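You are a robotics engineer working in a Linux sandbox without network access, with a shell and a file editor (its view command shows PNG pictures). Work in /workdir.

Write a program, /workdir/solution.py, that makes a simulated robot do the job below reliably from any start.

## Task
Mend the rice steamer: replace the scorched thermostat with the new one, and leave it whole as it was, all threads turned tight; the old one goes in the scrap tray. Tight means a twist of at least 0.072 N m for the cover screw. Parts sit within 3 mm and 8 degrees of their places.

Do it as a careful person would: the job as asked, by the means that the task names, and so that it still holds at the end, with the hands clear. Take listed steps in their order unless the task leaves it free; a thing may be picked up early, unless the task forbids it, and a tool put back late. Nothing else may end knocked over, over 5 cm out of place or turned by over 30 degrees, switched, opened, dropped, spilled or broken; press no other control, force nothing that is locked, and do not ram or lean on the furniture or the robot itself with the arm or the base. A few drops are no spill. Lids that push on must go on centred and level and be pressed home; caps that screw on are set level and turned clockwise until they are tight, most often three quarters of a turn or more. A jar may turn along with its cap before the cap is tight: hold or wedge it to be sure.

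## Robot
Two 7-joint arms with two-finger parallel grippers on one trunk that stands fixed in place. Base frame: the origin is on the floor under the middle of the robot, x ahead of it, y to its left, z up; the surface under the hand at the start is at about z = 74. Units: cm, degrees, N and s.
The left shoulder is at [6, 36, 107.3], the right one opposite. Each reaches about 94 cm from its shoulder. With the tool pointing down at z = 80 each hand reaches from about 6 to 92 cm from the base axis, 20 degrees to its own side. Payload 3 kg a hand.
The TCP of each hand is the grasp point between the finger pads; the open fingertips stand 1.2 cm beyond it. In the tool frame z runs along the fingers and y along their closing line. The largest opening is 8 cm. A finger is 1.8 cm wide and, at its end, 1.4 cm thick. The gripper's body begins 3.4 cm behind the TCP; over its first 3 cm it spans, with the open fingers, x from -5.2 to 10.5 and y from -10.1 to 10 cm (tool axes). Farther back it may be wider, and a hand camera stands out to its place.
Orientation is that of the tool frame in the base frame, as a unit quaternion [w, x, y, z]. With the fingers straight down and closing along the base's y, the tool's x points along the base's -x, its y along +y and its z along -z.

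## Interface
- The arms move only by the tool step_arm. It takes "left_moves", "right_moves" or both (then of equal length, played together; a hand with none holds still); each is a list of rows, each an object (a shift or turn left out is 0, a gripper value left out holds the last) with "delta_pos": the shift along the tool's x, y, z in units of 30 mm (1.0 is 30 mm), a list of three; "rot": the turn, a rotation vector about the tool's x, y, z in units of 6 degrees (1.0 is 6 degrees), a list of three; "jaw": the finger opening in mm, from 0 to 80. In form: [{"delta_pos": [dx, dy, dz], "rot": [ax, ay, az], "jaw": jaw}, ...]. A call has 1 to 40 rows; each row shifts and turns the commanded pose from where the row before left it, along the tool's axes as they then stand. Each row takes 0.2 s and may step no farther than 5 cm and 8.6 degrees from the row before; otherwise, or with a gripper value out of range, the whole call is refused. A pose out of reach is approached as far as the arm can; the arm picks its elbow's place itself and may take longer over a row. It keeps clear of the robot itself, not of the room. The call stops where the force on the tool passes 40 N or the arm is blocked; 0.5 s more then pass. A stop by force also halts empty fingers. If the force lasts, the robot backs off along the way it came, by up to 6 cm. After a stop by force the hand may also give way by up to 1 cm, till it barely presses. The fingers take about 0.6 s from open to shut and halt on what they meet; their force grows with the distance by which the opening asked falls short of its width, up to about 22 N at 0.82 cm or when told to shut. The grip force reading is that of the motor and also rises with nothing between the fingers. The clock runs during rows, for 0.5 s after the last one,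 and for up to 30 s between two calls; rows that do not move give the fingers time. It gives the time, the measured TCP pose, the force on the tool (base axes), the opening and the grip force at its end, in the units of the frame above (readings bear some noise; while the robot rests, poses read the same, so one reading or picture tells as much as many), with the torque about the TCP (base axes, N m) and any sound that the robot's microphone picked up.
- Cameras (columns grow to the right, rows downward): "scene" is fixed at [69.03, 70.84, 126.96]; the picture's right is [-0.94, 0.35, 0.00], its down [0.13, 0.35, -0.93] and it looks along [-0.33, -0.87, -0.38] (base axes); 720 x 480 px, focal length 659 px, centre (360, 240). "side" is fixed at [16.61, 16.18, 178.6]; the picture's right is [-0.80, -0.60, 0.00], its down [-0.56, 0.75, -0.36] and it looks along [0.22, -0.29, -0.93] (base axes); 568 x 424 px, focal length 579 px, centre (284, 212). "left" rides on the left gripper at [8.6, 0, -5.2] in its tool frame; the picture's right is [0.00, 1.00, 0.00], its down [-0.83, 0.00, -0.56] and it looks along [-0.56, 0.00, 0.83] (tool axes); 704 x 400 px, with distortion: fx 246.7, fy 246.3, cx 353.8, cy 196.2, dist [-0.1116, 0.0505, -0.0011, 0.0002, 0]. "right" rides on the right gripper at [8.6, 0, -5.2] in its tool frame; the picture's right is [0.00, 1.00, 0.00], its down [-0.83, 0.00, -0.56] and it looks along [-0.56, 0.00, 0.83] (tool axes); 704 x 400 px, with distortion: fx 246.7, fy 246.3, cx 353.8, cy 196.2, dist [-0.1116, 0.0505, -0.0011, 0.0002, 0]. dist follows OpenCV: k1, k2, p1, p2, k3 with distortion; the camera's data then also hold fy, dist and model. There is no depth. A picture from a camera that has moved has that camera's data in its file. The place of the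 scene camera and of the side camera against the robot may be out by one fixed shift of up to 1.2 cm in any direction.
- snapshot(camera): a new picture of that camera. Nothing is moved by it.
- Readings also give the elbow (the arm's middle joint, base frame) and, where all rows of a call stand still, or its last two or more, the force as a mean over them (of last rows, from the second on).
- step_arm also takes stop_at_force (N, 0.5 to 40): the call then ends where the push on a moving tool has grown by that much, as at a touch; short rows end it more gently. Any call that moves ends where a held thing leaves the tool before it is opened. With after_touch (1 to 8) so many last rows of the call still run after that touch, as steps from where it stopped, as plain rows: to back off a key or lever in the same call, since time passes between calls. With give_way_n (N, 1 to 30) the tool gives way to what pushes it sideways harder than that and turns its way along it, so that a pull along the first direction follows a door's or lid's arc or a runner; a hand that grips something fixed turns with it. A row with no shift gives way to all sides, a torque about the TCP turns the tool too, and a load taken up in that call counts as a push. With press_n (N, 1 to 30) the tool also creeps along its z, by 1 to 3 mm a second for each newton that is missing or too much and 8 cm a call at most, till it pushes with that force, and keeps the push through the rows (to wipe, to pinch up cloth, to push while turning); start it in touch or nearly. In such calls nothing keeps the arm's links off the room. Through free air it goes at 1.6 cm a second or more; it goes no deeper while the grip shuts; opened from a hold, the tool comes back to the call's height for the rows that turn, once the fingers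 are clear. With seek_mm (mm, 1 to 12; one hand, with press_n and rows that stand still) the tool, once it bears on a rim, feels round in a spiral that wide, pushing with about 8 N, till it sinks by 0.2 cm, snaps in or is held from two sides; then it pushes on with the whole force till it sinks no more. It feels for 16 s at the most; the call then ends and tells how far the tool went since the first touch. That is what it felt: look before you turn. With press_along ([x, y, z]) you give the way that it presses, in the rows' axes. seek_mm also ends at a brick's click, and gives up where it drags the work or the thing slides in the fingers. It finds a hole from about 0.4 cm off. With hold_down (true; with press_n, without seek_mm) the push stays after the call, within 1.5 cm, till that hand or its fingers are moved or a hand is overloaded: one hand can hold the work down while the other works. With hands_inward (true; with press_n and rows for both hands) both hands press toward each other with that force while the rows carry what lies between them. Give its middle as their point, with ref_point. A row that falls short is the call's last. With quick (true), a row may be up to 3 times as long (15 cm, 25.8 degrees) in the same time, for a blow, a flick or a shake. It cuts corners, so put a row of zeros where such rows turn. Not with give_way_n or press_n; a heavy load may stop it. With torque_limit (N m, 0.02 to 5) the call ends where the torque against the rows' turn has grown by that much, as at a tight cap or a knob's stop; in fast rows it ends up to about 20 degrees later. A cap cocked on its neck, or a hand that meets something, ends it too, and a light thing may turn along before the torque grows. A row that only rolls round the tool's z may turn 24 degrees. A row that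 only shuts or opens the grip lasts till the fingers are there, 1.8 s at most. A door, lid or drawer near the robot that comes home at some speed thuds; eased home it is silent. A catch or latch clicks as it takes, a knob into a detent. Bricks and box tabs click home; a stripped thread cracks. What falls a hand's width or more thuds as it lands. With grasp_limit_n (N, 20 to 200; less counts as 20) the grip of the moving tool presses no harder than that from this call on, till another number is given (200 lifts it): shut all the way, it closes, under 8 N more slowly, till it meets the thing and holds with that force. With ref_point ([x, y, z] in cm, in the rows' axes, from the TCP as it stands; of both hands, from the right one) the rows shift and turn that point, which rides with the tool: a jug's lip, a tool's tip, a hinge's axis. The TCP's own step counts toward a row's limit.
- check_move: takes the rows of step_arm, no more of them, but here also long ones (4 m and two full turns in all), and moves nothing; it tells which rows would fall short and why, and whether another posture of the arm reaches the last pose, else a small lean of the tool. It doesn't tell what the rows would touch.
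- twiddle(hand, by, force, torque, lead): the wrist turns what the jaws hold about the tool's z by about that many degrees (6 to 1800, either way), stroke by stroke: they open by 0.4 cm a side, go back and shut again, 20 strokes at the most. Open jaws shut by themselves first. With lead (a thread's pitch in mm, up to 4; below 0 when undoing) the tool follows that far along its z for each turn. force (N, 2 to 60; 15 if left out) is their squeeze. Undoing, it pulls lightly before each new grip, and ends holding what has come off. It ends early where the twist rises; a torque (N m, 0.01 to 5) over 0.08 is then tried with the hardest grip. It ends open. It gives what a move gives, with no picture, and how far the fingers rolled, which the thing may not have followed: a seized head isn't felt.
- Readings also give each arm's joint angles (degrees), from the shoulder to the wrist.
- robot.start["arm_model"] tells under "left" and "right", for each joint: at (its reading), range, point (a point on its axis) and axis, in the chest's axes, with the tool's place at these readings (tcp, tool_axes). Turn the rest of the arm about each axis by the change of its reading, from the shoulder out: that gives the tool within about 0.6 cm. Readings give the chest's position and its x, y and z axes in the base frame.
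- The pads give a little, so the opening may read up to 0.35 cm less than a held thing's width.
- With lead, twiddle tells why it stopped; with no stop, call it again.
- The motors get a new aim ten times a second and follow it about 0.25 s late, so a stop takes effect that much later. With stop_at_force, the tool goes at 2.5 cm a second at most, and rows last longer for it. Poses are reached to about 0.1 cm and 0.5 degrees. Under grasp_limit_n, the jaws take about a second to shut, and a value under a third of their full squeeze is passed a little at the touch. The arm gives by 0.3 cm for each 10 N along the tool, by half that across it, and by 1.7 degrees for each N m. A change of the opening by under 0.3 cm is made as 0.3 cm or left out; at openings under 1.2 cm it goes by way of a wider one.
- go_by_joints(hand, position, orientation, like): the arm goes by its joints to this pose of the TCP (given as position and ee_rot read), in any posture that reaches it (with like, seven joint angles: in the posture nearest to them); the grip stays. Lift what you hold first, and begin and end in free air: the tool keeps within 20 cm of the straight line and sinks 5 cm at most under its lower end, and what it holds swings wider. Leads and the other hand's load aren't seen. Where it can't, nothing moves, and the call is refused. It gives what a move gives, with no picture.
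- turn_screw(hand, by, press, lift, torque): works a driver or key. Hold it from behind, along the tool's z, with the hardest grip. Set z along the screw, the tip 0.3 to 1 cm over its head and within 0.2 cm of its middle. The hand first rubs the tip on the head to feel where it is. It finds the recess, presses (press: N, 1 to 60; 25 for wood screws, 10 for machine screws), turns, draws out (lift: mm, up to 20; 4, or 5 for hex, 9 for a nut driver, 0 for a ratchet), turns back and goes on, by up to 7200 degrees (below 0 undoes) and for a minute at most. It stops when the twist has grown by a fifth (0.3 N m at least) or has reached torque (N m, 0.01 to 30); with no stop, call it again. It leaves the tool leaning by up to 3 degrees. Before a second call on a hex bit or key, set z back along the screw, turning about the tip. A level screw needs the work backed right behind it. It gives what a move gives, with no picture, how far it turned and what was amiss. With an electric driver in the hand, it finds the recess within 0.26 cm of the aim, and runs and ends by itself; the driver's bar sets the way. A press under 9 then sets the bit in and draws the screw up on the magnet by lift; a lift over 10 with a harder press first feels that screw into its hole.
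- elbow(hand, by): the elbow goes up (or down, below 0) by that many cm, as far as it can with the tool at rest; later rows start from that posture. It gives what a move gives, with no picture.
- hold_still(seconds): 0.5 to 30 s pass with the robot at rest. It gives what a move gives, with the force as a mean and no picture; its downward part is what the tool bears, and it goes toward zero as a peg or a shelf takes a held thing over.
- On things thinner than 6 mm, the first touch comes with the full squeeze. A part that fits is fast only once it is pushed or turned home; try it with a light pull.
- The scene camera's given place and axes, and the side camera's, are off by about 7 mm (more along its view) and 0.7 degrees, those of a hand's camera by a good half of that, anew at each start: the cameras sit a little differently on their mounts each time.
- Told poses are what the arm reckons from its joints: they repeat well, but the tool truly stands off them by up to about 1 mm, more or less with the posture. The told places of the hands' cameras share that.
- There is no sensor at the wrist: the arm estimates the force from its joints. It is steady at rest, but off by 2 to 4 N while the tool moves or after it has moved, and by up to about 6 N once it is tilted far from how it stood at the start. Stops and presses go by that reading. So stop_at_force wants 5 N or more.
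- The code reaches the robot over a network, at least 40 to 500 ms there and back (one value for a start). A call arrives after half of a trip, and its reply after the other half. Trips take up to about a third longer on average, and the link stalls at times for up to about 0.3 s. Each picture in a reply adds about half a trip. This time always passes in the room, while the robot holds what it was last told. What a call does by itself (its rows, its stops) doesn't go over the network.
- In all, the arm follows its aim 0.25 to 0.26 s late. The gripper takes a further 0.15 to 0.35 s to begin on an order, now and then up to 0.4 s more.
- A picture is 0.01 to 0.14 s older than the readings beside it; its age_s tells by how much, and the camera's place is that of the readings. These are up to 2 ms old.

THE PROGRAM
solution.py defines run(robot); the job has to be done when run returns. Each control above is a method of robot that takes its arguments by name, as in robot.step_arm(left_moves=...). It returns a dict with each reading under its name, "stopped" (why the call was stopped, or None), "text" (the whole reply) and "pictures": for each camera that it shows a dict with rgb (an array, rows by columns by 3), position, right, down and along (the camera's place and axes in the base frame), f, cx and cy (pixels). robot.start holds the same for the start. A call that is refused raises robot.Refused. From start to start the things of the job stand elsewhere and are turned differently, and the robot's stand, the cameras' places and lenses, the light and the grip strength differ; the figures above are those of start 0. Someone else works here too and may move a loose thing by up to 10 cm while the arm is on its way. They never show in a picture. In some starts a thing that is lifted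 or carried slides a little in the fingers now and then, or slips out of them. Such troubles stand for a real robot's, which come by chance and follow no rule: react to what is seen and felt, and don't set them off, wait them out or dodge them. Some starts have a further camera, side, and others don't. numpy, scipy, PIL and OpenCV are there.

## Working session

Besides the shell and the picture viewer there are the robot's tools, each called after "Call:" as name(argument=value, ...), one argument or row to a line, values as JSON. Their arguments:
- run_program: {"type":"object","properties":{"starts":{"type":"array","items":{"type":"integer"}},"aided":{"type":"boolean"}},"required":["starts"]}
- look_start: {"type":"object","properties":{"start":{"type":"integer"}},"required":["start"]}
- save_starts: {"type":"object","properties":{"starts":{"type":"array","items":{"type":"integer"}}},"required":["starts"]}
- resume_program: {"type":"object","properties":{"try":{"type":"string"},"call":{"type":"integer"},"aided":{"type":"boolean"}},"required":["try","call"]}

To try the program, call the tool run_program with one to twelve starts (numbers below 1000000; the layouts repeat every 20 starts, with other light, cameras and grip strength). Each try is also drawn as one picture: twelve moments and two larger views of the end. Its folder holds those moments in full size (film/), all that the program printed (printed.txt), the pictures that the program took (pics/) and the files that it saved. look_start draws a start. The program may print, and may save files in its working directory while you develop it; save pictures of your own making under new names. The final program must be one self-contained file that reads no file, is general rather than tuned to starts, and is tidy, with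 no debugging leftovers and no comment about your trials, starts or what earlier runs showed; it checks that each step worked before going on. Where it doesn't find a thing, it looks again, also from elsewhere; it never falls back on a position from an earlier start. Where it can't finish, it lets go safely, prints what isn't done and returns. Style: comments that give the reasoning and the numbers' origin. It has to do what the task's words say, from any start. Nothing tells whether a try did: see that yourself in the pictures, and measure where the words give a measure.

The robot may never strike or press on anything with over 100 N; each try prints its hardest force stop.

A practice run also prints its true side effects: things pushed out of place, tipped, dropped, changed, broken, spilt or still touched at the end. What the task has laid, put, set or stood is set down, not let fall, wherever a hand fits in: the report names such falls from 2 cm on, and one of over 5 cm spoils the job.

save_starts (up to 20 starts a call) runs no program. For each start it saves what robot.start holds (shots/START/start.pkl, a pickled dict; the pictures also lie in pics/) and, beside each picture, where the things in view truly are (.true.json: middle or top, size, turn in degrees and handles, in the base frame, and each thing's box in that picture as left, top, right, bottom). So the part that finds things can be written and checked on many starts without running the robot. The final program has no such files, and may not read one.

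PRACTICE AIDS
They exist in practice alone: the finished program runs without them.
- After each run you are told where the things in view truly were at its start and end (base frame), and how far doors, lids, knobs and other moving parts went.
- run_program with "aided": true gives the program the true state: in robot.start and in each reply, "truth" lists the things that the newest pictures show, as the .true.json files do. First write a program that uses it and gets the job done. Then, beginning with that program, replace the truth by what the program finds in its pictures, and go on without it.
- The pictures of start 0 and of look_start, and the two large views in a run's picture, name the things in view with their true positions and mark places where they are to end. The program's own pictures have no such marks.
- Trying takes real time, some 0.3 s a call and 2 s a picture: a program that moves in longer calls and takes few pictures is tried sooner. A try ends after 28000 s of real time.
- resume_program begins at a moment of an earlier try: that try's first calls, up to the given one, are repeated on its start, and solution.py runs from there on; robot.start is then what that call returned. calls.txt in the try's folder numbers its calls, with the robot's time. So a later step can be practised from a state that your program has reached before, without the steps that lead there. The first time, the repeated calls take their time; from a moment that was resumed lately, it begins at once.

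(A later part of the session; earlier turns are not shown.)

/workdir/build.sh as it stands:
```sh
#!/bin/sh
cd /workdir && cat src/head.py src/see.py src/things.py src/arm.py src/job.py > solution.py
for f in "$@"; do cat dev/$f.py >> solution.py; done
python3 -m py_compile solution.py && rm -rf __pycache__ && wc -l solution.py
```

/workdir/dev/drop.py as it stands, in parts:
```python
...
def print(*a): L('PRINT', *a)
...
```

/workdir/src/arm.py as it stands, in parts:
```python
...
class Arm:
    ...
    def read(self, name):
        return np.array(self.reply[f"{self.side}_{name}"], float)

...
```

```bash
cd /workdir && ./build.sh && python3 - <<'EOF'
import ast,re,collections
s=open('solution.py').read(); t=ast.parse(s)
names=collections.Counter(re.findall(r'[A-Za-z_]\w*',s))
defs=set()
for n in ast.walk(t):
    if isinstance(n,(ast.FunctionDef,ast.ClassDef)): defs.add(n.name)
    elif isinstance(n,ast.Name) and isinstance(n.ctx,ast.Store): defs.add(n.id)
    elif isinstance(n,ast.Attribute) and isinstance(n.ctx,ast.Store): defs.add(n.attr)
print('once:',[d for d in defs if names[d]<2])
print(re.findall(r'.*(?:truth|open\(|trial|earlier|start \d).*',s))
EOF
diff -u src_063/job.py src/job.py | grep -v "^ " ; diff -u src_063/arm.py src/arm.py | grep -v "^ "; grep -n -B3 -A2 "^# ------.* seeing" solution.py
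```

```text
1344 solution.py
once: []
[]
--- src_063/job.py	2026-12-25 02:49:56.008116373 +0000
+++ src/job.py	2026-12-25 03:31:24.446916676 +0000
@@ -50,9 +50,12 @@
-        self.lever = Thing("lever", Form(LEVER, 360, 0.55, LEVER_GRIPS, seat=pose((-3.3, 0, -1.6))))
+        self.lever = Thing("lever", Form(LEVER, 360, 0.55, LEVER_GRIPS, seat=pose((-3.72, 0, -1.6))),
+                           Form(LEVER, 360, 0.55, [BY_RIB_ENDS], seat=ON_PLATE))
-                            Form(STRAY, ROUND, 0.7, [BY_COILS], self.cover.rest, pose(-2.8 * UP)))
+                            Form(BRIGHT_RING, ROUND, 0.85, SPRING_GRIPS),
+                            Form(BRIGHT_RING, ROUND, 0.7, SPRING_GRIPS[:1], ON_COVER),
+                            Form(DARK_RING, ROUND, 0.7, SPRING_GRIPS[:1], seat=ON_PLATE))
@@ -77,7 +80,8 @@
-            half = 90 if thing is self.lever and self.inside(thing) else thing.period // 2
+            pinned = thing is self.lever and self.inside(thing) and thing.seat is not ON_PLATE
+            half = 90 if pinned else thing.period // 2
@@ -87,7 +91,7 @@
-        if thing is self.spring and self.inside(thing):  # hard to make out there, but the stem holds it
+        if thing.shape is SPRING and self.inside(thing):  # hard to make out there, but the stem holds it
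@@ -115,10 +119,10 @@
-            if form.shape is STRAY:
+            if form.rest is ON_COVER:
-                continue
-            yield form, board @ form.rest, 25.0
+            elif form.seat is not ON_PLATE:
+                yield form, board @ form.rest, 25.0
@@ -169,7 +173,7 @@
-        if but.shape is STRAY:  # it lies on the cover
+        if but.rest is ON_COVER:
@@ -183,19 +187,24 @@
-        miss its wall and posts. Elsewhere the arm must also be able to fold up so far: by its model,
-        the wrist, 21 cm up the tool, stays 30.5 cm from the shoulder."""
+        miss its wall and posts, and the thermostat in its hub. Elsewhere the arm must also be able to
+        fold up so far: by its model, the wrist, 21 cm up the tool, stays 30.5 cm from the shoulder."""
-            return min(8.7 - norm(tips, axis=1).max(), norm(tips[:, None] - POSTS, axis=2).min() - 0.7)
+            hub = norm(tips, axis=1).min() - 1.9 if thing.seat is ON_PLATE else np.inf
+            return min(8.7 - norm(tips, axis=1).max(), norm(tips[:, None] - POSTS, axis=2).min() - 0.7, hub)
-        """Of these tool poses, the least turned one that leaves the hand 1.5 cm all round."""
-        grip = grip or thing.grips[0]
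-        return max(goals, key=lambda T: min(self.leeway(T, thing, grip), 1.5) - abs(heading(-T[:3, 0])) / 200)
+        """Of these tool poses, the least turned one that leaves the hand 1.5 cm all round. The wrists
+        have less room clockwise: their range is -209 to 119 degrees."""
+        def merit(T):
+            yaw = heading(-T[:3, 0])
+            return min(self.leeway(T, thing, grip or thing.grips[0]), 1.5) - max(yaw, -1.5 * yaw) / 200
+
+        return max(goals, key=merit)
@@ -225,7 +234,8 @@
-        spots = [pose(self.site + (x, y, 0)) @ thing.rest for x in range(-11, 8, 2) for y in ys]
+        way = turn("z", -90 if thing is self.driver else 0)  # so that the wrist has room for its usual grip
+        spots = [pose(self.site + (x, y, 0), way) @ thing.rest for x in range(-11, 8, 2) for y in ys]
@@ -241,11 +251,12 @@
-        if grip is thing.grips[0]:
-            self.lift(arm, thing, grip, goal)
-        else:
+        if grip is not thing.grips[0]:
-            self.lift(arm, thing, grip, goal)
+        self.lift(arm, thing, grip, goal)
+        if thing.shape is not TOPPLED:  # the other forms only tell where a thing lay
+            thing.assume(thing.forms[0], thing.T)
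+        if grip is not thing.grips[0]:
--- src_063/arm.py	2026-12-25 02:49:56.007594077 +0000
+++ src/arm.py	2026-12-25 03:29:43.657333036 +0000
@@ -83,9 +83,9 @@
-        if stopped and "blocked" in stopped:
-            self.unwind()
+            if not stopped or "blocked" in stopped:  # it was the arm's posture, not a touch
+                self.unwind()
93-    return np.asarray(points, float) @ T[:3, :3].T + T[:3, 3]
94-
95-
96:# ---------------------------------------------------------------- seeing
97-# A thing's shape is a list of convex pieces. Each piece is a cloud of points and a tint: the way in
98-# which its colour differs from what surrounds it. A pose is found by pulling the pieces'
```

```bash
cd /workdir && rm -rf src_065 && cp -r src src_065 && ./build.sh && md5sum solution.py
```

```text
1344 solution.py
20820b589157236f9f38daec608f5b93  solution.py
```

Call:
run_program(
  starts=[263,264,265,266,267,268,269,270,271,272,273,274],
)

```text
start 263: the program ran to its end; ended at 197 s after 128 calls; force stops 0; side effects: rc driver on the floor; picture: runs/065_start263/film.png
truly, at the start (base frame, cm): new thermostat middle [66.2, -14.9, 77.1], turned 36.0 degrees; rice steamer bottom cover middle [57.8, 3.5, 90.7], turned -90.0 degrees; cover screw middle [57.8, 11.1, 89.9], turned -90.0 degrees; cover screw middle [57.8, -4.1, 89.9], turned -90.0 degrees; scrap top [47.8, -22.0, 75.6], turned -90.0 degrees; upturned rice steamer middle [56.7, 3.5, 82.9], turned -90.0 degrees; rice steamer leaflet middle [85.5, -24.0, 87.3], turned -94.0 degrees; rice steamer job board middle [54.8, 3.5, 75.1], turned -90.0 degrees; scrap tray middle [47.8, -22.0, 76.6], turned -90.0 degrees
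truly, at the end (base frame, cm): new thermostat middle [66.2, -14.9, 77.1], turned 36.0 degrees; rice steamer bottom cover middle [57.8, 3.5, 90.7], turned -90.0 degrees; cover screw middle [57.8, 11.1, 89.9], turned -90.0 degrees; cover screw middle [57.8, -4.1, 89.9], turned -90.0 degrees; scrap top [47.8, -22.0, 75.6], turned -90.0 degrees; scrap tray middle [47.8, -22.0, 76.6], turned -90.0 degrees; rice steamer leaflet middle [85.5, -24.0, 87.3], turned -94.0 degrees; upturned rice steamer middle [56.7, 3.5, 82.9], turned -90.0 degrees; rice steamer job board middle [54.8, 3.5, 75.1], turned -90.0 degrees
Trying again: the screwdriver slipped out of the fingers.
Stopped: the screwdriver cannot be found. Not done: undo the first screw; undo the second screw; lay the screwdriver down; take off the cover; take out the lever; take out the spring; put the old thermostat in the tray; seat the new thermostat; put back the spring; put back the lever; put back the cover; tighten the first screw; tighten the second screw; put back the screwdriver.

start 264: the program ran to its end; ended at 1431 s after 720 calls; force stops 0; side effects: none; picture: runs/065_start264/film.png
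truly, at the start (base frame, cm): new thermostat middle [69.1, -6.9, 77.1], turned 45.0 degrees; rice steamer bottom cover middle [57.8, 13.5, 90.7], turned -90.0 degrees; cover screw middle [57.8, 21.1, 89.9], turned -90.0 degrees; cover screw middle [57.8, 5.9, 89.9], turned -90.0 degrees; scrap top [47.8, -12.0, 75.6], turned -90.0 degrees; rice steamer leaflet middle [84.0, -11.9, 87.3], turned -92.0 degrees; scrap tray middle [47.8, -12.0, 76.6], turned -90.0 degrees; upturned rice steamer middle [56.7, 13.5, 82.9], turned -90.0 degrees
truly, at the end (base frame, cm): new thermostat middle [57.9, 13.2, 87.1], turned 46.0 degrees; rice steamer bottom cover middle [57.9, 13.2, 90.7], turned -90.0 degrees; cover screw middle [57.9, 20.8, 89.9], turned -92.0 degrees; cover screw middle [58.0, 5.6, 89.9], turned 158.0 degrees; scorched thermostat middle [48.1, -12.1, 77.5], turned -89.0 degrees; scrap top [47.8, -12.0, 75.6], turned -90.0 degrees; scrap tray middle [47.8, -12.0, 76.6], turned -90.0 degrees; upturned rice steamer middle [56.9, 13.2, 82.9], turned -90.0 degrees; rice steamer leaflet middle [84.0, -11.9, 87.3], turned -92.0 degrees; rice steamer job board middle [54.8, 13.5, 75.1], turned -90.0 degrees
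The steamer is mended.

start 265: the program ran to its end; ended at 1218 s after 706 calls; force stops 0; side effects: none; picture: runs/065_start265/film.png
truly, at the start (base frame, cm): new thermostat middle [59.2, -11.9, 77.1], turned -19.0 degrees; rice steamer bottom cover middle [52.8, 8.5, 90.7], turned -90.0 degrees; cover screw middle [52.8, 16.1, 89.9], turned -90.0 degrees; cover screw middle [52.8, 0.9, 89.9], turned -90.0 degrees; scrap top [42.8, -17.0, 75.6], turned -90.0 degrees; upturned rice steamer middle [51.7, 8.5, 82.9], turned -90.0 degrees; scrap tray middle [42.8, -17.0, 76.6], turned -90.0 degrees; rice steamer job board middle [49.8, 8.5, 75.1], turned -90.0 degrees
truly, at the end (base frame, cm): new thermostat middle [53.0, 8.5, 87.1], turned -4.0 degrees; rice steamer bottom cover middle [53.0, 8.5, 90.7], turned -90.0 degrees; cover screw middle [53.0, 16.1, 89.9], turned -118.0 degrees; cover screw middle [53.1, 0.9, 89.9], turned -119.0 degrees; scorched thermostat middle [43.1, -16.9, 77.5], turned -90.0 degrees; scrap top [42.8, -17.0, 75.6], turned -90.0 degrees; scrap tray middle [42.8, -17.0, 76.6], turned -90.0 degrees; rice steamer leaflet middle [85.7, -18.5, 87.3], turned -82.0 degrees; upturned rice steamer middle [52.0, 8.5, 82.9], turned -90.0 degrees
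The steamer is mended.

start 266: the program ran to its end; ended at 1318 s after 716 calls; force stops 1, the hardest at 40 N; side effects: none; picture: runs/065_start266/film.png
truly, at the start (base frame, cm): new thermostat middle [69.5, -6.5, 77.1], turned -108.0 degrees; rice steamer bottom cover middle [57.8, 13.5, 90.7], turned -90.0 degrees; cover screw middle [57.8, 21.1, 89.9], turned -90.0 degrees; cover screw middle [57.8, 5.9, 89.9], turned -90.0 degrees; scrap top [47.8, -12.0, 75.6], turned -90.0 degrees; upturned rice steamer middle [56.7, 13.5, 82.9], turned -90.0 degrees; scrap tray middle [47.8, -12.0, 76.6], turned -90.0 degrees; rice steamer job board middle [54.8, 13.5, 75.1], turned -90.0 degrees; rice steamer leaflet middle [89.0, -15.5, 87.3], turned -99.0 degrees; stubby screwdriver middle [41.8, 5.0, 76.8], turned -90.0 degrees
truly, at the end (base frame, cm): rice steamer bottom cover middle [58.1, 13.4, 90.7], turned -90.0 degrees; cover screw middle [58.1, 21.0, 89.9], turned -106.0 degrees; cover screw middle [58.1, 5.8, 89.9], turned 162.0 degrees; scorched thermostat middle [48.0, -11.9, 77.5], turned -90.0 degrees; scrap top [47.8, -12.0, 75.6], turned -90.0 degrees; scrap tray middle [47.8, -12.0, 76.6], turned -90.0 degrees; upturned rice steamer middle [57.0, 13.4, 82.9], turned -90.0 degrees; rice steamer job board middle [54.9, 13.5, 75.1], turned -90.0 degrees; rice steamer leaflet middle [89.0, -15.5, 87.3], turned -99.0 degrees
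The steamer is mended.

start 267: the program ran to its end; ended at 1425 s after 852 calls; force stops 0; side effects: none; picture: runs/065_start267/film.png
truly, at the start (base frame, cm): new thermostat middle [68.7, -3.4, 77.1], turned -47.0 degrees; rice steamer bottom cover middle [57.8, 13.5, 90.7], turned -90.0 degrees; cover screw middle [57.8, 21.1, 89.9], turned -90.0 degrees; scrap top [53.1, -10.9, 75.6], turned 81.0 degrees; upturned rice steamer middle [56.7, 13.5, 82.9], turned -90.0 degrees; scrap tray middle [53.1, -10.9, 76.6], turned 81.0 degrees; rice steamer job board middle [54.8, 13.5, 75.1], turned -90.0 degrees
truly, at the end (base frame, cm): new thermostat middle [58.0, 13.6, 87.1], turned -46.0 degrees; rice steamer bottom cover middle [58.0, 13.7, 90.7], turned -90.0 degrees; cover screw middle [57.9, 21.3, 89.9], turned 156.0 degrees; cover screw middle [58.0, 6.1, 89.9], turned -107.0 degrees; scorched thermostat middle [53.2, -10.7, 77.5], turned -73.0 degrees; scrap top [53.1, -10.9, 75.6], turned 82.0 degrees; scrap tray middle [53.1, -10.9, 76.6], turned 82.0 degrees; upturned rice steamer middle [56.9, 13.6, 82.9], turned -90.0 degrees; rice steamer job board middle [54.8, 13.5, 75.1], turned -90.0 degrees; rice steamer leaflet middle [89.0, -14.6, 87.3], turned -88.0 degrees
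Trying again: the old thermostat slipped out of the fingers.
Trying again: the old thermostat slipped out of the fingers.
The steamer is mended.

start 268: the program ran to its end; ended at 1547 s after 739 calls; force stops 0; side effects: none; picture: runs/065_start268/film.png
truly, at the start (base frame, cm): new thermostat middle [59.1, -5.9, 77.1], turned 124.0 degrees; rice steamer bottom cover middle [52.8, 13.5, 90.7], turned -90.0 degrees; cover screw middle [52.8, 21.1, 89.9], turned -90.0 degrees; cover screw middle [52.8, 5.9, 89.9], turned -90.0 degrees; scrap top [42.8, -12.0, 75.6], turned -90.0 degrees; scrap tray middle [42.8, -12.0, 76.6], turned -90.0 degrees; upturned rice steamer middle [51.7, 13.5, 82.9], turned -90.0 degrees; stubby screwdriver middle [36.8, 5.0, 76.8], turned -90.0 degrees; rice steamer leaflet middle [85.0, -13.8, 87.3], turned -90.0 degrees; rice steamer job board middle [49.8, 13.5, 75.1], turned -90.0 degrees
truly, at the end (base frame, cm): new thermostat middle [52.9, 13.5, 87.1], turned 139.0 degrees; rice steamer bottom cover middle [52.9, 13.5, 90.7], turned -90.0 degrees; cover screw middle [52.9, 21.1, 89.9], turned -93.0 degrees; cover screw middle [52.8, 5.9, 89.9], turned -131.0 degrees; scorched thermostat middle [43.0, -12.0, 77.5], turned -89.0 degrees; scrap top [42.8, -12.0, 75.6], turned -90.0 degrees; scrap tray middle [42.8, -12.0, 76.6], turned -90.0 degrees; upturned rice steamer middle [51.8, 13.5, 82.9], turned -90.0 degrees; rice steamer leaflet middle [85.0, -13.8, 87.3], turned -90.0 degrees; rice steamer job board middle [49.8, 13.5, 75.1], turned -90.0 degrees
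The steamer is mended.

start 269: the program ran to its end; ended at 1210 s after 704 calls; force stops 0; side effects: none; picture: runs/065_start269/film.png
truly, at the start (base frame, cm): new thermostat middle [58.8, -5.0, 77.1], turned 168.0 degrees; rice steamer bottom cover middle [47.8, 13.5, 90.7], turned -90.0 degrees; cover screw middle [47.8, 21.1, 89.9], turned -90.0 degrees; cover screw middle [47.8, 5.9, 89.9], turned -90.0 degrees; scrap top [37.8, -12.0, 75.6], turned -90.0 degrees; rice steamer leaflet middle [79.3, -10.0, 87.3], turned -105.0 degrees; upturned rice steamer middle [46.7, 13.5, 82.9], turned -90.0 degrees; rice steamer job board middle [44.8, 13.5, 75.1], turned -90.0 degrees; scrap tray middle [37.8, -12.0, 76.6], turned -90.0 degrees
truly, at the end (base frame, cm): new thermostat middle [47.9, 13.4, 87.1], turned 168.0 degrees; rice steamer bottom cover middle [47.9, 13.3, 90.7], turned -91.0 degrees; cover screw middle [47.9, 5.8, 89.9], turned 172.0 degrees; scorched thermostat middle [38.0, -12.0, 77.5], turned -90.0 degrees; scrap top [37.8, -12.0, 75.6], turned -90.0 degrees; scrap tray middle [37.8, -12.0, 76.6], turned -90.0 degrees; rice steamer leaflet middle [79.3, -10.0, 87.3], turned -105.0 degrees; upturned rice steamer middle [46.9, 13.4, 82.9], turned -90.0 degrees; rice steamer job board middle [44.8, 13.5, 75.1], turned -90.0 degrees
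The steamer is mended.

start 270: the program ran to its end; ended at 1337 s after 716 calls; force stops 0; side effects: none; picture: runs/065_start270/film.png
truly, at the start (base frame, cm): new thermostat middle [52.2, -8.7, 77.1], turned 78.0 degrees; rice steamer bottom cover middle [47.8, 8.5, 90.7], turned -90.0 degrees; cover screw middle [47.8, 16.1, 89.9], turned -90.0 degrees; cover screw middle [47.8, 0.9, 89.9], turned -90.0 degrees; scrap top [37.8, -17.0, 75.6], turned -90.0 degrees; upturned rice steamer middle [46.7, 8.5, 82.9], turned -90.0 degrees; scrap tray middle [37.8, -17.0, 76.6], turned -90.0 degrees; rice steamer job board middle [44.8, 8.5, 75.1], turned -90.0 degrees; rice steamer leaflet middle [76.1, -14.0, 87.3], turned -96.0 degrees
truly, at the end (base frame, cm): new thermostat middle [48.0, 8.6, 87.1], turned 106.0 degrees; rice steamer bottom cover middle [48.0, 8.5, 90.7], turned -91.0 degrees; cover screw middle [48.0, 16.1, 89.9], turned 154.0 degrees; cover screw middle [47.9, 0.9, 89.9], turned 137.0 degrees; scorched thermostat middle [38.1, -16.9, 77.5], turned -86.0 degrees; scrap top [37.8, -17.0, 75.6], turned -90.0 degrees; rice steamer leaflet middle [76.1, -14.0, 87.3], turned -96.0 degrees; scrap tray middle [37.8, -17.0, 76.6], turned -90.0 degrees; upturned rice steamer middle [46.9, 8.5, 82.9], turned -91.0 degrees
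The steamer is mended.

start 271: the program ran to its end; ended at 1234 s after 721 calls; force stops 0; side effects: none; picture: runs/065_start271/film.png
truly, at the start (base frame, cm): new thermostat middle [58.7, -13.2, 77.1], turned 16.0 degrees; rice steamer bottom cover middle [52.8, 3.5, 90.7], turned -90.0 degrees; cover screw middle [52.8, 11.1, 89.9], turned -90.0 degrees; cover screw middle [52.8, -4.1, 89.9], turned -90.0 degrees; scrap top [42.8, -22.0, 75.6], turned -90.0 degrees; upturned rice steamer middle [51.7, 3.5, 82.9], turned -90.0 degrees; scrap tray middle [42.8, -22.0, 76.6], turned -90.0 degrees; rice steamer job board middle [49.8, 3.5, 75.1], turned -90.0 degrees; stubby screwdriver middle [36.8, -5.0, 76.8], turned -90.0 degrees
truly, at the end (base frame, cm): new thermostat middle [52.8, 3.4, 87.1], turned -75.0 degrees; rice steamer bottom cover middle [52.8, 3.4, 90.7], turned -90.0 degrees; cover screw middle [52.8, 11.0, 89.9], turned -124.0 degrees; cover screw middle [52.8, -4.2, 89.9], turned -127.0 degrees; scorched thermostat middle [43.0, -22.0, 77.5], turned -90.0 degrees; scrap top [42.8, -22.0, 75.6], turned -90.0 degrees; scrap tray middle [42.8, -22.0, 76.6], turned -90.0 degrees; rice steamer leaflet middle [80.0, -25.6, 87.3], turned -86.0 degrees; upturned rice steamer middle [51.8, 3.4, 82.9], turned -90.0 degrees; stubby screwdriver middle [36.8, -4.7, 76.8], turned -90.0 degrees
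The steamer is mended.

start 272: the program ran to its end; ended at 1737 s after 848 calls; force stops 0; side effects: none; picture: runs/065_start272/film.png
truly, at the start (base frame, cm): new thermostat middle [66.1, -15.6, 77.1], turned -145.0 degrees; rice steamer bottom cover middle [57.8, 3.5, 90.7], turned -90.0 degrees; cover screw middle [57.8, 11.1, 89.9], turned -90.0 degrees; cover screw middle [57.8, -4.1, 89.9], turned -90.0 degrees; scrap top [47.8, -22.0, 75.6], turned -90.0 degrees; scrap tray middle [47.8, -22.0, 76.6], turned -90.0 degrees; upturned rice steamer middle [56.7, 3.5, 82.9], turned -90.0 degrees; stubby screwdriver middle [41.8, -5.0, 76.8], turned -90.0 degrees; rice steamer leaflet middle [85.3, -24.2, 87.3], turned -95.0 degrees; rice steamer job board middle [54.8, 3.5, 75.1], turned -90.0 degrees
truly, at the end (base frame, cm): new thermostat middle [58.0, 3.2, 87.1], turned -145.0 degrees; rice steamer bottom cover middle [58.0, 3.3, 90.7], turned -90.0 degrees; cover screw middle [58.0, 10.8, 89.9], turned 156.0 degrees; cover screw middle [58.1, -4.4, 89.9], turned 48.0 degrees; scorched thermostat middle [48.0, -22.0, 77.5], turned -94.0 degrees; scrap top [47.8, -22.0, 75.6], turned -90.0 degrees; scrap tray middle [47.8, -22.0, 76.6], turned -90.0 degrees; rice steamer leaflet middle [85.3, -24.2, 87.3], turned -95.0 degrees; stubby screwdriver middle [42.0, -4.9, 76.8], turned -90.0 degrees; upturned rice steamer middle [57.0, 3.2, 82.9], turned -90.0 degrees; rice steamer job board middle [54.9, 3.5, 75.1], turned -90.0 degrees
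Trying again: the cover does not come free.
The steamer is mended.

start 273: the program ran to its end; ended at 1269 s after 746 calls; force stops 0; side effects: none; picture: runs/065_start273/film.png
truly, at the start (base frame, cm): new thermostat middle [62.9, -12.9, 77.1], turned 127.0 degrees; rice steamer bottom cover middle [57.8, 8.5, 90.7], turned -90.0 degrees; cover screw middle [57.8, 16.1, 89.9], turned -90.0 degrees; cover screw middle [57.8, 0.9, 89.9], turned -90.0 degrees; scrap top [47.8, -17.0, 75.6], turned -90.0 degrees; upturned rice steamer middle [56.7, 8.5, 82.9], turned -90.0 degrees; rice steamer leaflet middle [87.0, -20.1, 87.3], turned -83.0 degrees; scrap tray middle [47.8, -17.0, 76.6], turned -90.0 degrees; rice steamer job board middle [54.8, 8.5, 75.1], turned -90.0 degrees
truly, at the end (base frame, cm): new thermostat middle [57.9, 8.2, 87.1], turned 143.0 degrees; rice steamer bottom cover middle [58.0, 8.2, 90.7], turned -90.0 degrees; cover screw middle [57.9, 15.8, 89.9], turned -100.0 degrees; cover screw middle [58.0, 0.6, 89.9], turned -114.0 degrees; scorched thermostat middle [48.0, -17.1, 77.5], turned -85.0 degrees; scrap top [47.8, -17.0, 75.6], turned -90.0 degrees; scrap tray middle [47.8, -17.0, 76.6], turned -90.0 degrees; rice steamer leaflet middle [87.0, -20.1, 87.3], turned -83.0 degrees; upturned rice steamer middle [56.9, 8.2, 82.9], turned -90.0 degrees; stubby screwdriver middle [41.9, 0.1, 76.8], turned -90.0 degrees
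Trying again: the lever slipped out of the fingers.
The steamer is mended.

start 274: the program ran to its end; ended at 1315 s after 727 calls; force stops 0; side effects: none; picture: runs/065_start274/film.png
truly, at the start (base frame, cm): new thermostat middle [65.8, -10.8, 77.1], turned -66.0 degrees; rice steamer bottom cover middle [57.8, 8.5, 90.7], turned -90.0 degrees; cover screw middle [57.8, 16.1, 89.9], turned -90.0 degrees; scrap top [53.3, -15.5, 75.6], turned -177.0 degrees; scrap tray middle [53.3, -15.5, 76.6], turned -177.0 degrees; upturned rice steamer middle [56.7, 8.5, 82.9], turned -90.0 degrees; stubby screwdriver middle [41.8, 0.0, 76.8], turned -90.0 degrees; rice steamer leaflet middle [88.2, -13.9, 87.3], turned -85.0 degrees; rice steamer job board middle [54.8, 8.5, 75.1], turned -90.0 degrees
truly, at the end (base frame, cm): new thermostat middle [57.9, 8.5, 87.1], turned -67.0 degrees; rice steamer bottom cover middle [57.9, 8.4, 90.7], turned -91.0 degrees; cover screw middle [58.0, 16.0, 89.9], turned -109.0 degrees; cover screw middle [57.9, 0.8, 89.9], turned -142.0 degrees; scorched thermostat middle [53.4, -15.6, 77.5], turned -42.0 degrees; scrap top [53.3, -15.5, 75.6], turned -177.0 degrees; scrap tray middle [53.3, -15.5, 76.6], turned -177.0 degrees; upturned rice steamer middle [56.9, 8.4, 82.9], turned -90.0 degrees; rice steamer leaflet middle [88.2, -13.9, 87.3], turned -85.0 degrees; stubby screwdriver middle [42.0, 0.3, 76.8], turned -90.0 degrees
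The steamer is mended.
```

```bash
cd /workdir; sed -n '88,112p' runs/065_start263/calls.txt | cut -c1-200; ls runs/065_start263/pics | tail -14; ls runs/065_start263/film
```

```text
88 136.3 s step_arm
89 137.1 s step_arm
90 138.7 s step_arm
91 140.2 s step_arm
92 142.3 s step_arm
93 144.5 s step_arm
94 145.6 s elbow
95 147.0 s go_by_joints
96 148.8 s step_arm
97 148.9 s snapshot
98 151.7 s step_arm
99 153.3 s step_arm
100 153.4 s snapshot
101 156.2 s step_arm
102 158.1 s step_arm
103 158.2 s snapshot
104 161.0 s step_arm
105 162.6 s step_arm
106 162.7 s snapshot
107 165.5 s step_arm
108 167.7 s step_arm
109 167.8 s snapshot
110 170.5 s step_arm
111 172.3 s step_arm
112 172.4 s snapshot
132_right.json
132_right.png
136_right.json
136_right.png
138_right.json
138_right.png
141_right.json
141_right.png
145_right.json
145_right.png
148_right.json
148_right.png
152_right.json
152_right.png
00_0s.png
01_13s.png
02_33s.png
03_44s.png
04_65s.png
05_83s.png
06_100s.png
07_112s.png
08_134s.png
09_152s.png
10_181s.png
11_197s.png
```

View /workdir/runs/065_start263/film.png

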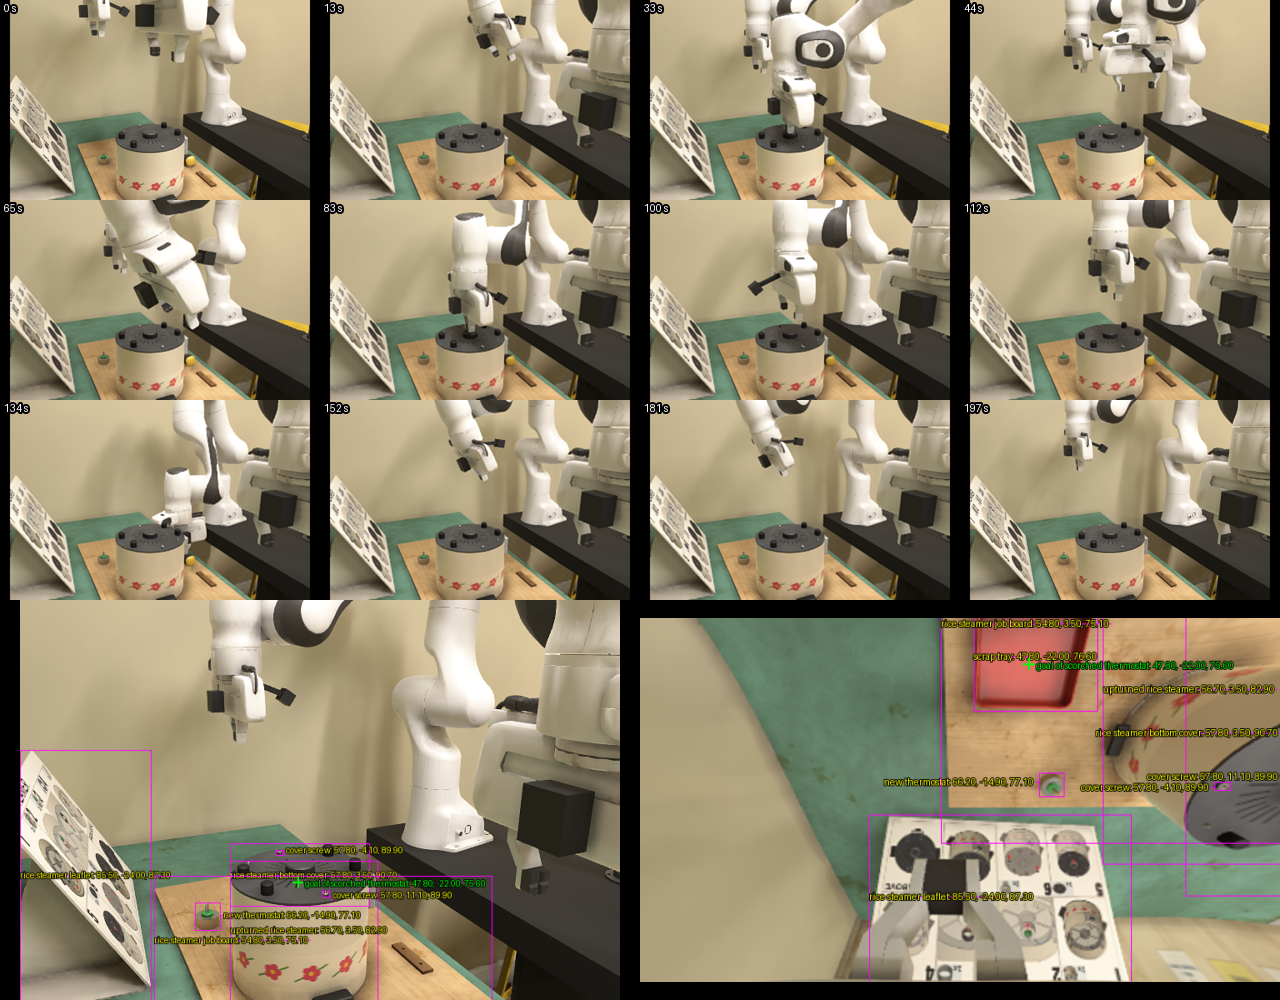

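Call:
run_program(
  starts=[275,276,277,278,279,280,281,282,283,284,285,286],
)

```text
start 275: the program ran to its end; ended at 1320 s after 766 calls; force stops 0; side effects: none; picture: runs/066_start275/film.png
truly, at the start (base frame, cm): new thermostat middle [58.7, -15.7, 77.1], turned -111.0 degrees; rice steamer bottom cover middle [52.8, 3.5, 90.7], turned -90.0 degrees; cover screw middle [52.8, 11.1, 89.9], turned -90.0 degrees; cover screw middle [52.8, -4.1, 89.9], turned -90.0 degrees; scrap top [42.8, -22.0, 75.6], turned -90.0 degrees; rice steamer leaflet middle [84.9, -25.2, 87.3], turned -102.0 degrees; upturned rice steamer middle [51.7, 3.5, 82.9], turned -90.0 degrees; scrap tray middle [42.8, -22.0, 76.6], turned -90.0 degrees; rice steamer job board middle [49.8, 3.5, 75.1], turned -90.0 degrees
truly, at the end (base frame, cm): new thermostat middle [53.0, 3.6, 87.1], turned -97.0 degrees; rice steamer bottom cover middle [53.0, 3.5, 90.7], turned -90.0 degrees; cover screw middle [53.0, 11.1, 89.9], turned -121.0 degrees; cover screw middle [52.9, -4.1, 89.9], turned -66.0 degrees; scorched thermostat middle [43.1, -21.9, 77.5], turned -90.0 degrees; scrap top [42.8, -22.0, 75.6], turned -90.0 degrees; scrap tray middle [42.8, -22.0, 76.6], turned -90.0 degrees; rice steamer leaflet middle [84.9, -25.2, 87.3], turned -102.0 degrees; upturned rice steamer middle [51.9, 3.5, 82.9], turned -90.0 degrees; stubby screwdriver middle [36.9, -4.7, 76.8], turned -90.0 degrees
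Trying again: the cover slipped out of the fingers.
The steamer is mended.

start 276: the program ran to its end; ended at 1228 s after 690 calls; force stops 0; side effects: none; picture: runs/066_start276/film.png
truly, at the start (base frame, cm): new thermostat middle [63.1, -8.9, 77.1], turned -118.0 degrees; rice steamer bottom cover middle [52.8, 8.5, 90.7], turned -90.0 degrees; cover screw middle [52.8, 16.1, 89.9], turned -90.0 degrees; cover screw middle [52.8, 0.9, 89.9], turned -90.0 degrees; scrap top [42.8, -17.0, 75.6], turned -90.0 degrees; upturned rice steamer middle [51.7, 8.5, 82.9], turned -90.0 degrees; rice steamer leaflet middle [82.4, -17.7, 87.3], turned -102.0 degrees; rice steamer job board middle [49.8, 8.5, 75.1], turned -90.0 degrees; stubby screwdriver middle [36.8, 0.0, 76.8], turned -90.0 degrees; scrap tray middle [42.8, -17.0, 76.6], turned -90.0 degrees
truly, at the end (base frame, cm): new thermostat middle [52.9, 8.2, 87.1], turned -119.0 degrees; rice steamer bottom cover middle [52.9, 8.2, 90.7], turned -90.0 degrees; cover screw middle [52.9, 15.9, 89.9], turned -107.0 degrees; cover screw middle [53.0, 0.7, 89.9], turned 138.0 degrees; scorched thermostat middle [43.0, -17.0, 77.5], turned -89.0 degrees; scrap top [42.8, -17.0, 75.6], turned -90.0 degrees; scrap tray middle [42.8, -17.0, 76.6], turned -90.0 degrees; rice steamer leaflet middle [82.4, -17.7, 87.3], turned -102.0 degrees; upturned rice steamer middle [51.9, 8.3, 82.9], turned -90.0 degrees
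The steamer is mended.

start 277: the program ran to its end; ended at 1203 s after 703 calls; force stops 0; side effects: none; picture: runs/066_start277/film.png
truly, at the start (base frame, cm): new thermostat middle [56.2, -12.8, 77.1], turned -80.0 degrees; rice steamer bottom cover middle [52.8, 8.5, 90.7], turned -90.0 degrees; cover screw middle [52.8, 16.1, 89.9], turned -90.0 degrees; cover screw middle [52.8, 0.9, 89.9], turned -90.0 degrees; scrap top [42.8, -17.0, 75.6], turned -90.0 degrees; rice steamer leaflet middle [79.4, -20.7, 87.3], turned -94.0 degrees; scrap tray middle [42.8, -17.0, 76.6], turned -90.0 degrees; upturned rice steamer middle [51.7, 8.5, 82.9], turned -90.0 degrees; stubby screwdriver middle [36.8, 0.0, 76.8], turned -90.0 degrees; rice steamer job board middle [49.8, 8.5, 75.1], turned -90.0 degrees
truly, at the end (base frame, cm): new thermostat middle [52.9, 8.2, 87.1], turned -51.0 degrees; rice steamer bottom cover middle [52.9, 8.2, 90.7], turned -90.0 degrees; cover screw middle [53.0, 15.8, 89.9], turned -107.0 degrees; cover screw middle [52.9, 0.6, 89.9], turned -123.0 degrees; scorched thermostat middle [43.0, -17.1, 77.5], turned -90.0 degrees; scrap top [42.8, -17.0, 75.6], turned -90.0 degrees; scrap tray middle [42.8, -17.0, 76.6], turned -90.0 degrees; rice steamer leaflet middle [79.4, -20.7, 87.3], turned -94.0 degrees; upturned rice steamer middle [51.9, 8.2, 82.9], turned -90.0 degrees
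The steamer is mended.

start 278: the program ran to its end; ended at 1306 s after 740 calls; force stops 0; side effects: none; picture: runs/066_start278/film.png
truly, at the start (base frame, cm): new thermostat middle [67.5, -12.0, 77.1], turned 78.0 degrees; rice steamer bottom cover middle [57.8, 8.5, 90.7], turned -90.0 degrees; cover screw middle [57.8, 16.1, 89.9], turned -90.0 degrees; cover screw middle [57.8, 0.9, 89.9], turned -90.0 degrees; scrap top [47.8, -17.0, 75.6], turned -90.0 degrees; upturned rice steamer middle [56.7, 8.5, 82.9], turned -90.0 degrees; rice steamer job board middle [54.8, 8.5, 75.1], turned -90.0 degrees; scrap tray middle [47.8, -17.0, 76.6], turned -90.0 degrees; stubby screwdriver middle [41.8, 0.0, 76.8], turned -90.0 degrees
truly, at the end (base frame, cm): new thermostat middle [58.0, 8.3, 87.1], turned 77.0 degrees; rice steamer bottom cover middle [58.0, 8.3, 90.7], turned -90.0 degrees; cover screw middle [58.0, 15.9, 89.9], turned -117.0 degrees; cover screw middle [58.0, 0.7, 89.9], turned -127.0 degrees; scorched thermostat middle [48.1, -17.1, 77.5], turned -90.0 degrees; scrap top [47.8, -17.0, 75.6], turned -90.0 degrees; scrap tray middle [47.8, -17.0, 76.6], turned -90.0 degrees; rice steamer leaflet middle [88.5, -14.3, 87.3], turned -76.0 degrees; upturned rice steamer middle [57.0, 8.3, 82.9], turned -90.0 degrees; stubby screwdriver middle [41.6, 0.1, 76.8], turned -89.0 degrees
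The steamer is mended.

start 279: the program ran to its end; ended at 1344 s after 731 calls; force stops 0; side effects: none; picture: runs/066_start279/film.png
truly, at the start (base frame, cm): new thermostat middle [55.7, -6.3, 77.1], turned -14.0 degrees; rice steamer bottom cover middle [47.8, 13.5, 90.7], turned -90.0 degrees; cover screw middle [47.8, 21.1, 89.9], turned -90.0 degrees; cover screw middle [47.8, 5.9, 89.9], turned -90.0 degrees; scrap top [37.8, -12.0, 75.6], turned -90.0 degrees; rice steamer leaflet middle [80.4, -8.7, 87.3], turned -90.0 degrees; upturned rice steamer middle [46.7, 13.5, 82.9], turned -90.0 degrees; scrap tray middle [37.8, -12.0, 76.6], turned -90.0 degrees
truly, at the end (base frame, cm): new thermostat middle [48.1, 13.3, 87.1], turned -14.0 degrees; rice steamer bottom cover middle [48.1, 13.3, 90.7], turned -90.0 degrees; cover screw middle [48.1, 21.0, 89.9], turned -102.0 degrees; cover screw middle [48.1, 5.8, 89.9], turned -125.0 degrees; scorched thermostat middle [38.1, -12.0, 77.5], turned -89.0 degrees; scrap top [37.8, -12.0, 75.6], turned -90.0 degrees; scrap tray middle [37.8, -12.0, 76.6], turned -90.0 degrees; upturned rice steamer middle [47.1, 13.3, 82.9], turned -90.0 degrees; rice steamer leaflet middle [80.4, -8.7, 87.3], turned -90.0 degrees; rice steamer job board middle [44.9, 13.5, 75.1], turned -90.0 degrees
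The steamer is mended.

start 280: the program ran to its end; ended at 1452 s after 755 calls; force stops 0; side effects: none; picture: runs/066_start280/film.png
truly, at the start (base frame, cm): new thermostat middle [55.3, -11.5, 77.1], turned 156.0 degrees; rice steamer bottom cover middle [47.8, 8.5, 90.7], turned -90.0 degrees; cover screw middle [47.8, 16.1, 89.9], turned -90.0 degrees; cover screw middle [47.8, 0.9, 89.9], turned -90.0 degrees; scrap top [37.8, -17.0, 75.6], turned -90.0 degrees; upturned rice steamer middle [46.7, 8.5, 82.9], turned -90.0 degrees; rice steamer leaflet middle [75.2, -21.4, 87.3], turned -86.0 degrees; scrap tray middle [37.8, -17.0, 76.6], turned -90.0 degrees; rice steamer job board middle [44.8, 8.5, 75.1], turned -90.0 degrees; stubby screwdriver middle [31.8, 0.0, 76.8], turned -90.0 degrees
truly, at the end (base frame, cm): new thermostat middle [48.0, 8.1, 87.1], turned 155.0 degrees; rice steamer bottom cover middle [48.0, 8.1, 90.7], turned -90.0 degrees; cover screw middle [48.0, 15.7, 89.9], turned 159.0 degrees; cover screw middle [48.0, 0.5, 89.9], turned -129.0 degrees; scorched thermostat middle [38.0, -17.1, 77.5], turned -90.0 degrees; scrap top [37.8, -17.0, 75.6], turned -90.0 degrees; rice steamer leaflet middle [75.2, -21.4, 87.3], turned -86.0 degrees; scrap tray middle [37.8, -17.0, 76.6], turned -90.0 degrees; upturned rice steamer middle [47.0, 8.1, 82.9], turned -90.0 degrees
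The steamer is mended.

start 281: the program ran to its end; ended at 1238 s after 674 calls; force stops 0; side effects: none; picture: runs/066_start281/film.png
truly, at the start (base frame, cm): new thermostat middle [61.1, -8.1, 77.1], turned 111.0 degrees; rice steamer bottom cover middle [57.8, 8.5, 90.7], turned -90.0 degrees; cover screw middle [57.8, 16.1, 89.9], turned -90.0 degrees; cover screw middle [57.8, 0.9, 89.9], turned -90.0 degrees; scrap top [47.8, -17.0, 75.6], turned -90.0 degrees; upturned rice steamer middle [56.7, 8.5, 82.9], turned -90.0 degrees; scrap tray middle [47.8, -17.0, 76.6], turned -90.0 degrees; rice steamer job board middle [54.8, 8.5, 75.1], turned -90.0 degrees; stubby screwdriver middle [41.8, 0.0, 76.8], turned -90.0 degrees
truly, at the end (base frame, cm): new thermostat middle [57.9, 8.3, 87.1], turned 36.0 degrees; rice steamer bottom cover middle [57.9, 8.3, 90.7], turned -90.0 degrees; cover screw middle [57.9, 15.9, 89.9], turned 167.0 degrees; cover screw middle [57.9, 0.7, 89.9], turned 128.0 degrees; scorched thermostat middle [48.0, -17.0, 77.5], turned -91.0 degrees; scrap top [47.8, -17.0, 75.6], turned -90.0 degrees; scrap tray middle [47.8, -17.0, 76.6], turned -90.0 degrees; rice steamer leaflet middle [88.4, -17.3, 87.3], turned -95.0 degrees; upturned rice steamer middle [56.9, 8.3, 82.9], turned -90.0 degrees; stubby screwdriver middle [41.7, 0.0, 76.8], turned -91.0 degrees
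The steamer is mended.

start 282: the program ran to its end; ended at 1466 s after 850 calls; force stops 0; side effects: none; picture: runs/066_start282/film.png
truly, at the start (base frame, cm): new thermostat middle [57.2, -5.2, 77.1], turned 92.0 degrees; rice steamer bottom cover middle [47.8, 13.5, 90.7], turned -90.0 degrees; cover screw middle [47.8, 21.1, 89.9], turned -90.0 degrees; cover screw middle [47.8, 5.9, 89.9], turned -90.0 degrees; scrap top [37.8, -12.0, 75.6], turned -90.0 degrees; rice steamer leaflet middle [79.6, -13.9, 87.3], turned -99.0 degrees; upturned rice steamer middle [46.7, 13.5, 82.9], turned -90.0 degrees; scrap tray middle [37.8, -12.0, 76.6], turned -90.0 degrees; rice steamer job board middle [44.8, 13.5, 75.1], turned -90.0 degrees
truly, at the end (base frame, cm): new thermostat middle [48.0, 13.3, 87.1], turned 92.0 degrees; rice steamer bottom cover middle [48.0, 13.3, 90.7], turned -90.0 degrees; cover screw middle [48.0, 21.0, 89.9], turned -76.0 degrees; cover screw middle [48.0, 5.8, 89.9], turned 125.0 degrees; scorched thermostat middle [38.0, -12.0, 77.5], turned -90.0 degrees; scrap top [37.8, -12.0, 75.6], turned -90.0 degrees; rice steamer leaflet middle [79.6, -13.9, 87.3], turned -99.0 degrees; scrap tray middle [37.8, -12.0, 76.6], turned -90.0 degrees; upturned rice steamer middle [47.0, 13.4, 82.9], turned -90.0 degrees; rice steamer job board middle [44.9, 13.5, 75.1], turned -90.0 degrees
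Trying again: the lever slipped out of the fingers.
Trying again: the lever slipped out of the fingers.
Trying again: the lever first had to be moved into the open.
Trying again: the screwdriver slipped out of the fingers.
The steamer is mended.

start 283: the program ran to its end; ended at 1465 s after 703 calls; force stops 0; side effects: none; picture: runs/066_start283/film.png
truly, at the start (base frame, cm): new thermostat middle [66.2, -14.9, 77.1], turned 36.0 degrees; rice steamer bottom cover middle [57.8, 3.5, 90.7], turned -90.0 degrees; cover screw middle [57.8, 11.1, 89.9], turned -90.0 degrees; cover screw middle [57.8, -4.1, 89.9], turned -90.0 degrees; scrap top [47.8, -22.0, 75.6], turned -90.0 degrees; scrap tray middle [47.8, -22.0, 76.6], turned -90.0 degrees; stubby screwdriver middle [41.8, -5.0, 76.8], turned -90.0 degrees; upturned rice steamer middle [56.7, 3.5, 82.9], turned -90.0 degrees; rice steamer leaflet middle [85.5, -24.0, 87.3], turned -94.0 degrees; rice steamer job board middle [54.8, 3.5, 75.1], turned -90.0 degrees
truly, at the end (base frame, cm): new thermostat middle [58.0, 3.4, 87.1], turned 33.0 degrees; rice steamer bottom cover middle [58.1, 3.3, 90.7], turned -91.0 degrees; cover screw middle [58.1, 11.0, 89.9], turned -134.0 degrees; cover screw middle [58.0, -4.2, 89.9], turned -147.0 degrees; scorched thermostat middle [48.1, -21.9, 77.5], turned -90.0 degrees; scrap top [47.8, -22.0, 75.6], turned -90.0 degrees; scrap tray middle [47.8, -22.0, 76.6], turned -90.0 degrees; rice steamer leaflet middle [85.5, -24.0, 87.3], turned -94.0 degrees; stubby screwdriver middle [41.8, -4.6, 76.8], turned -90.0 degrees; upturned rice steamer middle [57.0, 3.4, 82.9], turned -90.0 degrees; rice steamer job board middle [54.9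, 3.5, 75.1], turned -90.0 degrees
The steamer is mended.

start 284: the program ran to its end; ended at 1284 s after 736 calls; force stops 0; side effects: none; picture: runs/066_start284/film.png
truly, at the start (base frame, cm): new thermostat middle [69.1, -6.9, 77.1], turned 45.0 degrees; rice steamer bottom cover middle [57.8, 13.5, 90.7], turned -90.0 degrees; cover screw middle [57.8, 21.1, 89.9], turned -90.0 degrees; cover screw middle [57.8, 5.9, 89.9], turned -90.0 degrees; scrap top [47.8, -12.0, 75.6], turned -90.0 degrees; upturned rice steamer middle [56.7, 13.5, 82.9], turned -90.0 degrees; rice steamer leaflet middle [84.0, -11.9, 87.3], turned -92.0 degrees; scrap tray middle [47.8, -12.0, 76.6], turned -90.0 degrees; rice steamer job board middle [54.8, 13.5, 75.1], turned -90.0 degrees; stubby screwdriver middle [41.8, 5.0, 76.8], turned -90.0 degrees
truly, at the end (base frame, cm): new thermostat middle [58.1, 13.5, 87.1], turned 46.0 degrees; rice steamer bottom cover middle [58.1, 13.5, 90.7], turned -90.0 degrees; cover screw middle [58.1, 21.1, 89.9], turned -99.0 degrees; cover screw middle [58.1, 5.9, 89.9], turned -110.0 degrees; scorched thermostat middle [48.0, -11.9, 77.5], turned -89.0 degrees; scrap top [47.8, -12.0, 75.6], turned -90.0 degrees; scrap tray middle [47.8, -12.0, 76.6], turned -90.0 degrees; upturned rice steamer middle [57.1, 13.5, 82.9], turned -90.0 degrees; rice steamer leaflet middle [84.0, -11.9, 87.3], turned -92.0 degrees; rice steamer job board middle [54.9, 13.5, 75.1], turned -90.0 degrees
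Trying again: the new thermostat first had to be moved into the open.
The steamer is mended.

start 285: the program ran to its end; ended at 1451 s after 717 calls; force stops 0; side effects: none; picture: runs/066_start285/film.png
truly, at the start (base frame, cm): new thermostat middle [59.2, -11.9, 77.1], turned -19.0 degrees; rice steamer bottom cover middle [52.8, 8.5, 90.7], turned -90.0 degrees; cover screw middle [52.8, 16.1, 89.9], turned -90.0 degrees; cover screw middle [52.8, 0.9, 89.9], turned -90.0 degrees; scrap top [42.8, -17.0, 75.6], turned -90.0 degrees; scrap tray middle [42.8, -17.0, 76.6], turned -90.0 degrees; upturned rice steamer middle [51.7, 8.5, 82.9], turned -90.0 degrees; rice steamer leaflet middle [85.7, -18.5, 87.3], turned -82.0 degrees; rice steamer job board middle [49.8, 8.5, 75.1], turned -90.0 degrees; stubby screwdriver middle [36.8, 0.0, 76.8], turned -90.0 degrees
truly, at the end (base frame, cm): new thermostat middle [53.0, 8.2, 87.1], turned -18.0 degrees; rice steamer bottom cover middle [53.0, 8.2, 90.7], turned -90.0 degrees; cover screw middle [53.0, 15.9, 89.9], turned -117.0 degrees; cover screw middle [53.0, 0.7, 89.9], turned 62.0 degrees; scorched thermostat middle [43.0, -17.1, 77.5], turned -90.0 degrees; scrap top [42.8, -17.0, 75.6], turned -90.0 degrees; scrap tray middle [42.8, -17.0, 76.6], turned -90.0 degrees; rice steamer leaflet middle [85.7, -18.5, 87.3], turned -82.0 degrees; upturned rice steamer middle [51.9, 8.3, 82.9], turned -90.0 degrees
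The steamer is mended.

start 286: the program ran to its end; ended at 1203 s after 699 calls; force stops 1, the hardest at 40 N; side effects: none; picture: runs/066_start286/film.png
truly, at the start (base frame, cm): new thermostat middle [69.5, -6.5, 77.1], turned -108.0 degrees; rice steamer bottom cover middle [57.8, 13.5, 90.7], turned -90.0 degrees; cover screw middle [57.8, 21.1, 89.9], turned -90.0 degrees; cover screw middle [57.8, 5.9, 89.9], turned -90.0 degrees; scrap top [47.8, -12.0, 75.6], turned -90.0 degrees; upturned rice steamer middle [56.7, 13.5, 82.9], turned -90.0 degrees; scrap tray middle [47.8, -12.0, 76.6], turned -90.0 degrees; rice steamer leaflet middle [89.0, -15.5, 87.3], turned -99.0 degrees; rice steamer job board middle [54.8, 13.5, 75.1], turned -90.0 degrees; stubby screwdriver middle [41.8, 5.0, 76.8], turned -90.0 degrees
truly, at the end (base frame, cm): new thermostat middle [58.0, 13.5, 87.1], turned -108.0 degrees; rice steamer bottom cover middle [58.0, 13.5, 90.7], turned -90.0 degrees; cover screw middle [58.0, 21.1, 89.9], turned -103.0 degrees; cover screw middle [58.0, 5.9, 89.9], turned -116.0 degrees; scorched thermostat middle [48.1, -11.8, 77.5], turned -90.0 degrees; scrap top [47.8, -12.0, 75.6], turned -90.0 degrees; scrap tray middle [47.8, -12.0, 76.6], turned -90.0 degrees; upturned rice steamer middle [56.9, 13.5, 82.9], turned -90.0 degrees; rice steamer job board middle [54.8, 13.5, 75.1], turned -90.0 degrees; rice steamer leaflet middle [89.0, -15.5, 87.3], turned -99.0 degrees
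The steamer is mended.
```

```bash
cd /workdir && md5sum solution.py runs/065_start263/solution.py runs/066_start286/solution.py && python3 - <<'EOF'
import glob,cv2,numpy as np
tiles=[]
for s in range(275,287):
    F=sorted(glob.glob('runs/066_start%d/pics/*_right.png'%s),key=lambda f:int(f.split('/')[-1].split('_')[0]))
    # the look at the seated lever is the last right-hand picture that shows the open steamer
    im=cv2.imread(F[-4]); im=cv2.resize(im[20:330,150:560],(410,310))
    cv2.putText(im,str(s),(5,22),0,0.7,(0,255,255),2); tiles.append(im)
cv2.imwrite('/tmp/a.png',np.vstack([np.hstack(tiles[i:i+4]) for i in (0,4,8)]))
EOF
```

```text
20820b589157236f9f38daec608f5b93  solution.py
20820b589157236f9f38daec608f5b93  runs/065_start263/solution.py
20820b589157236f9f38daec608f5b93  runs/066_start286/solution.py
```

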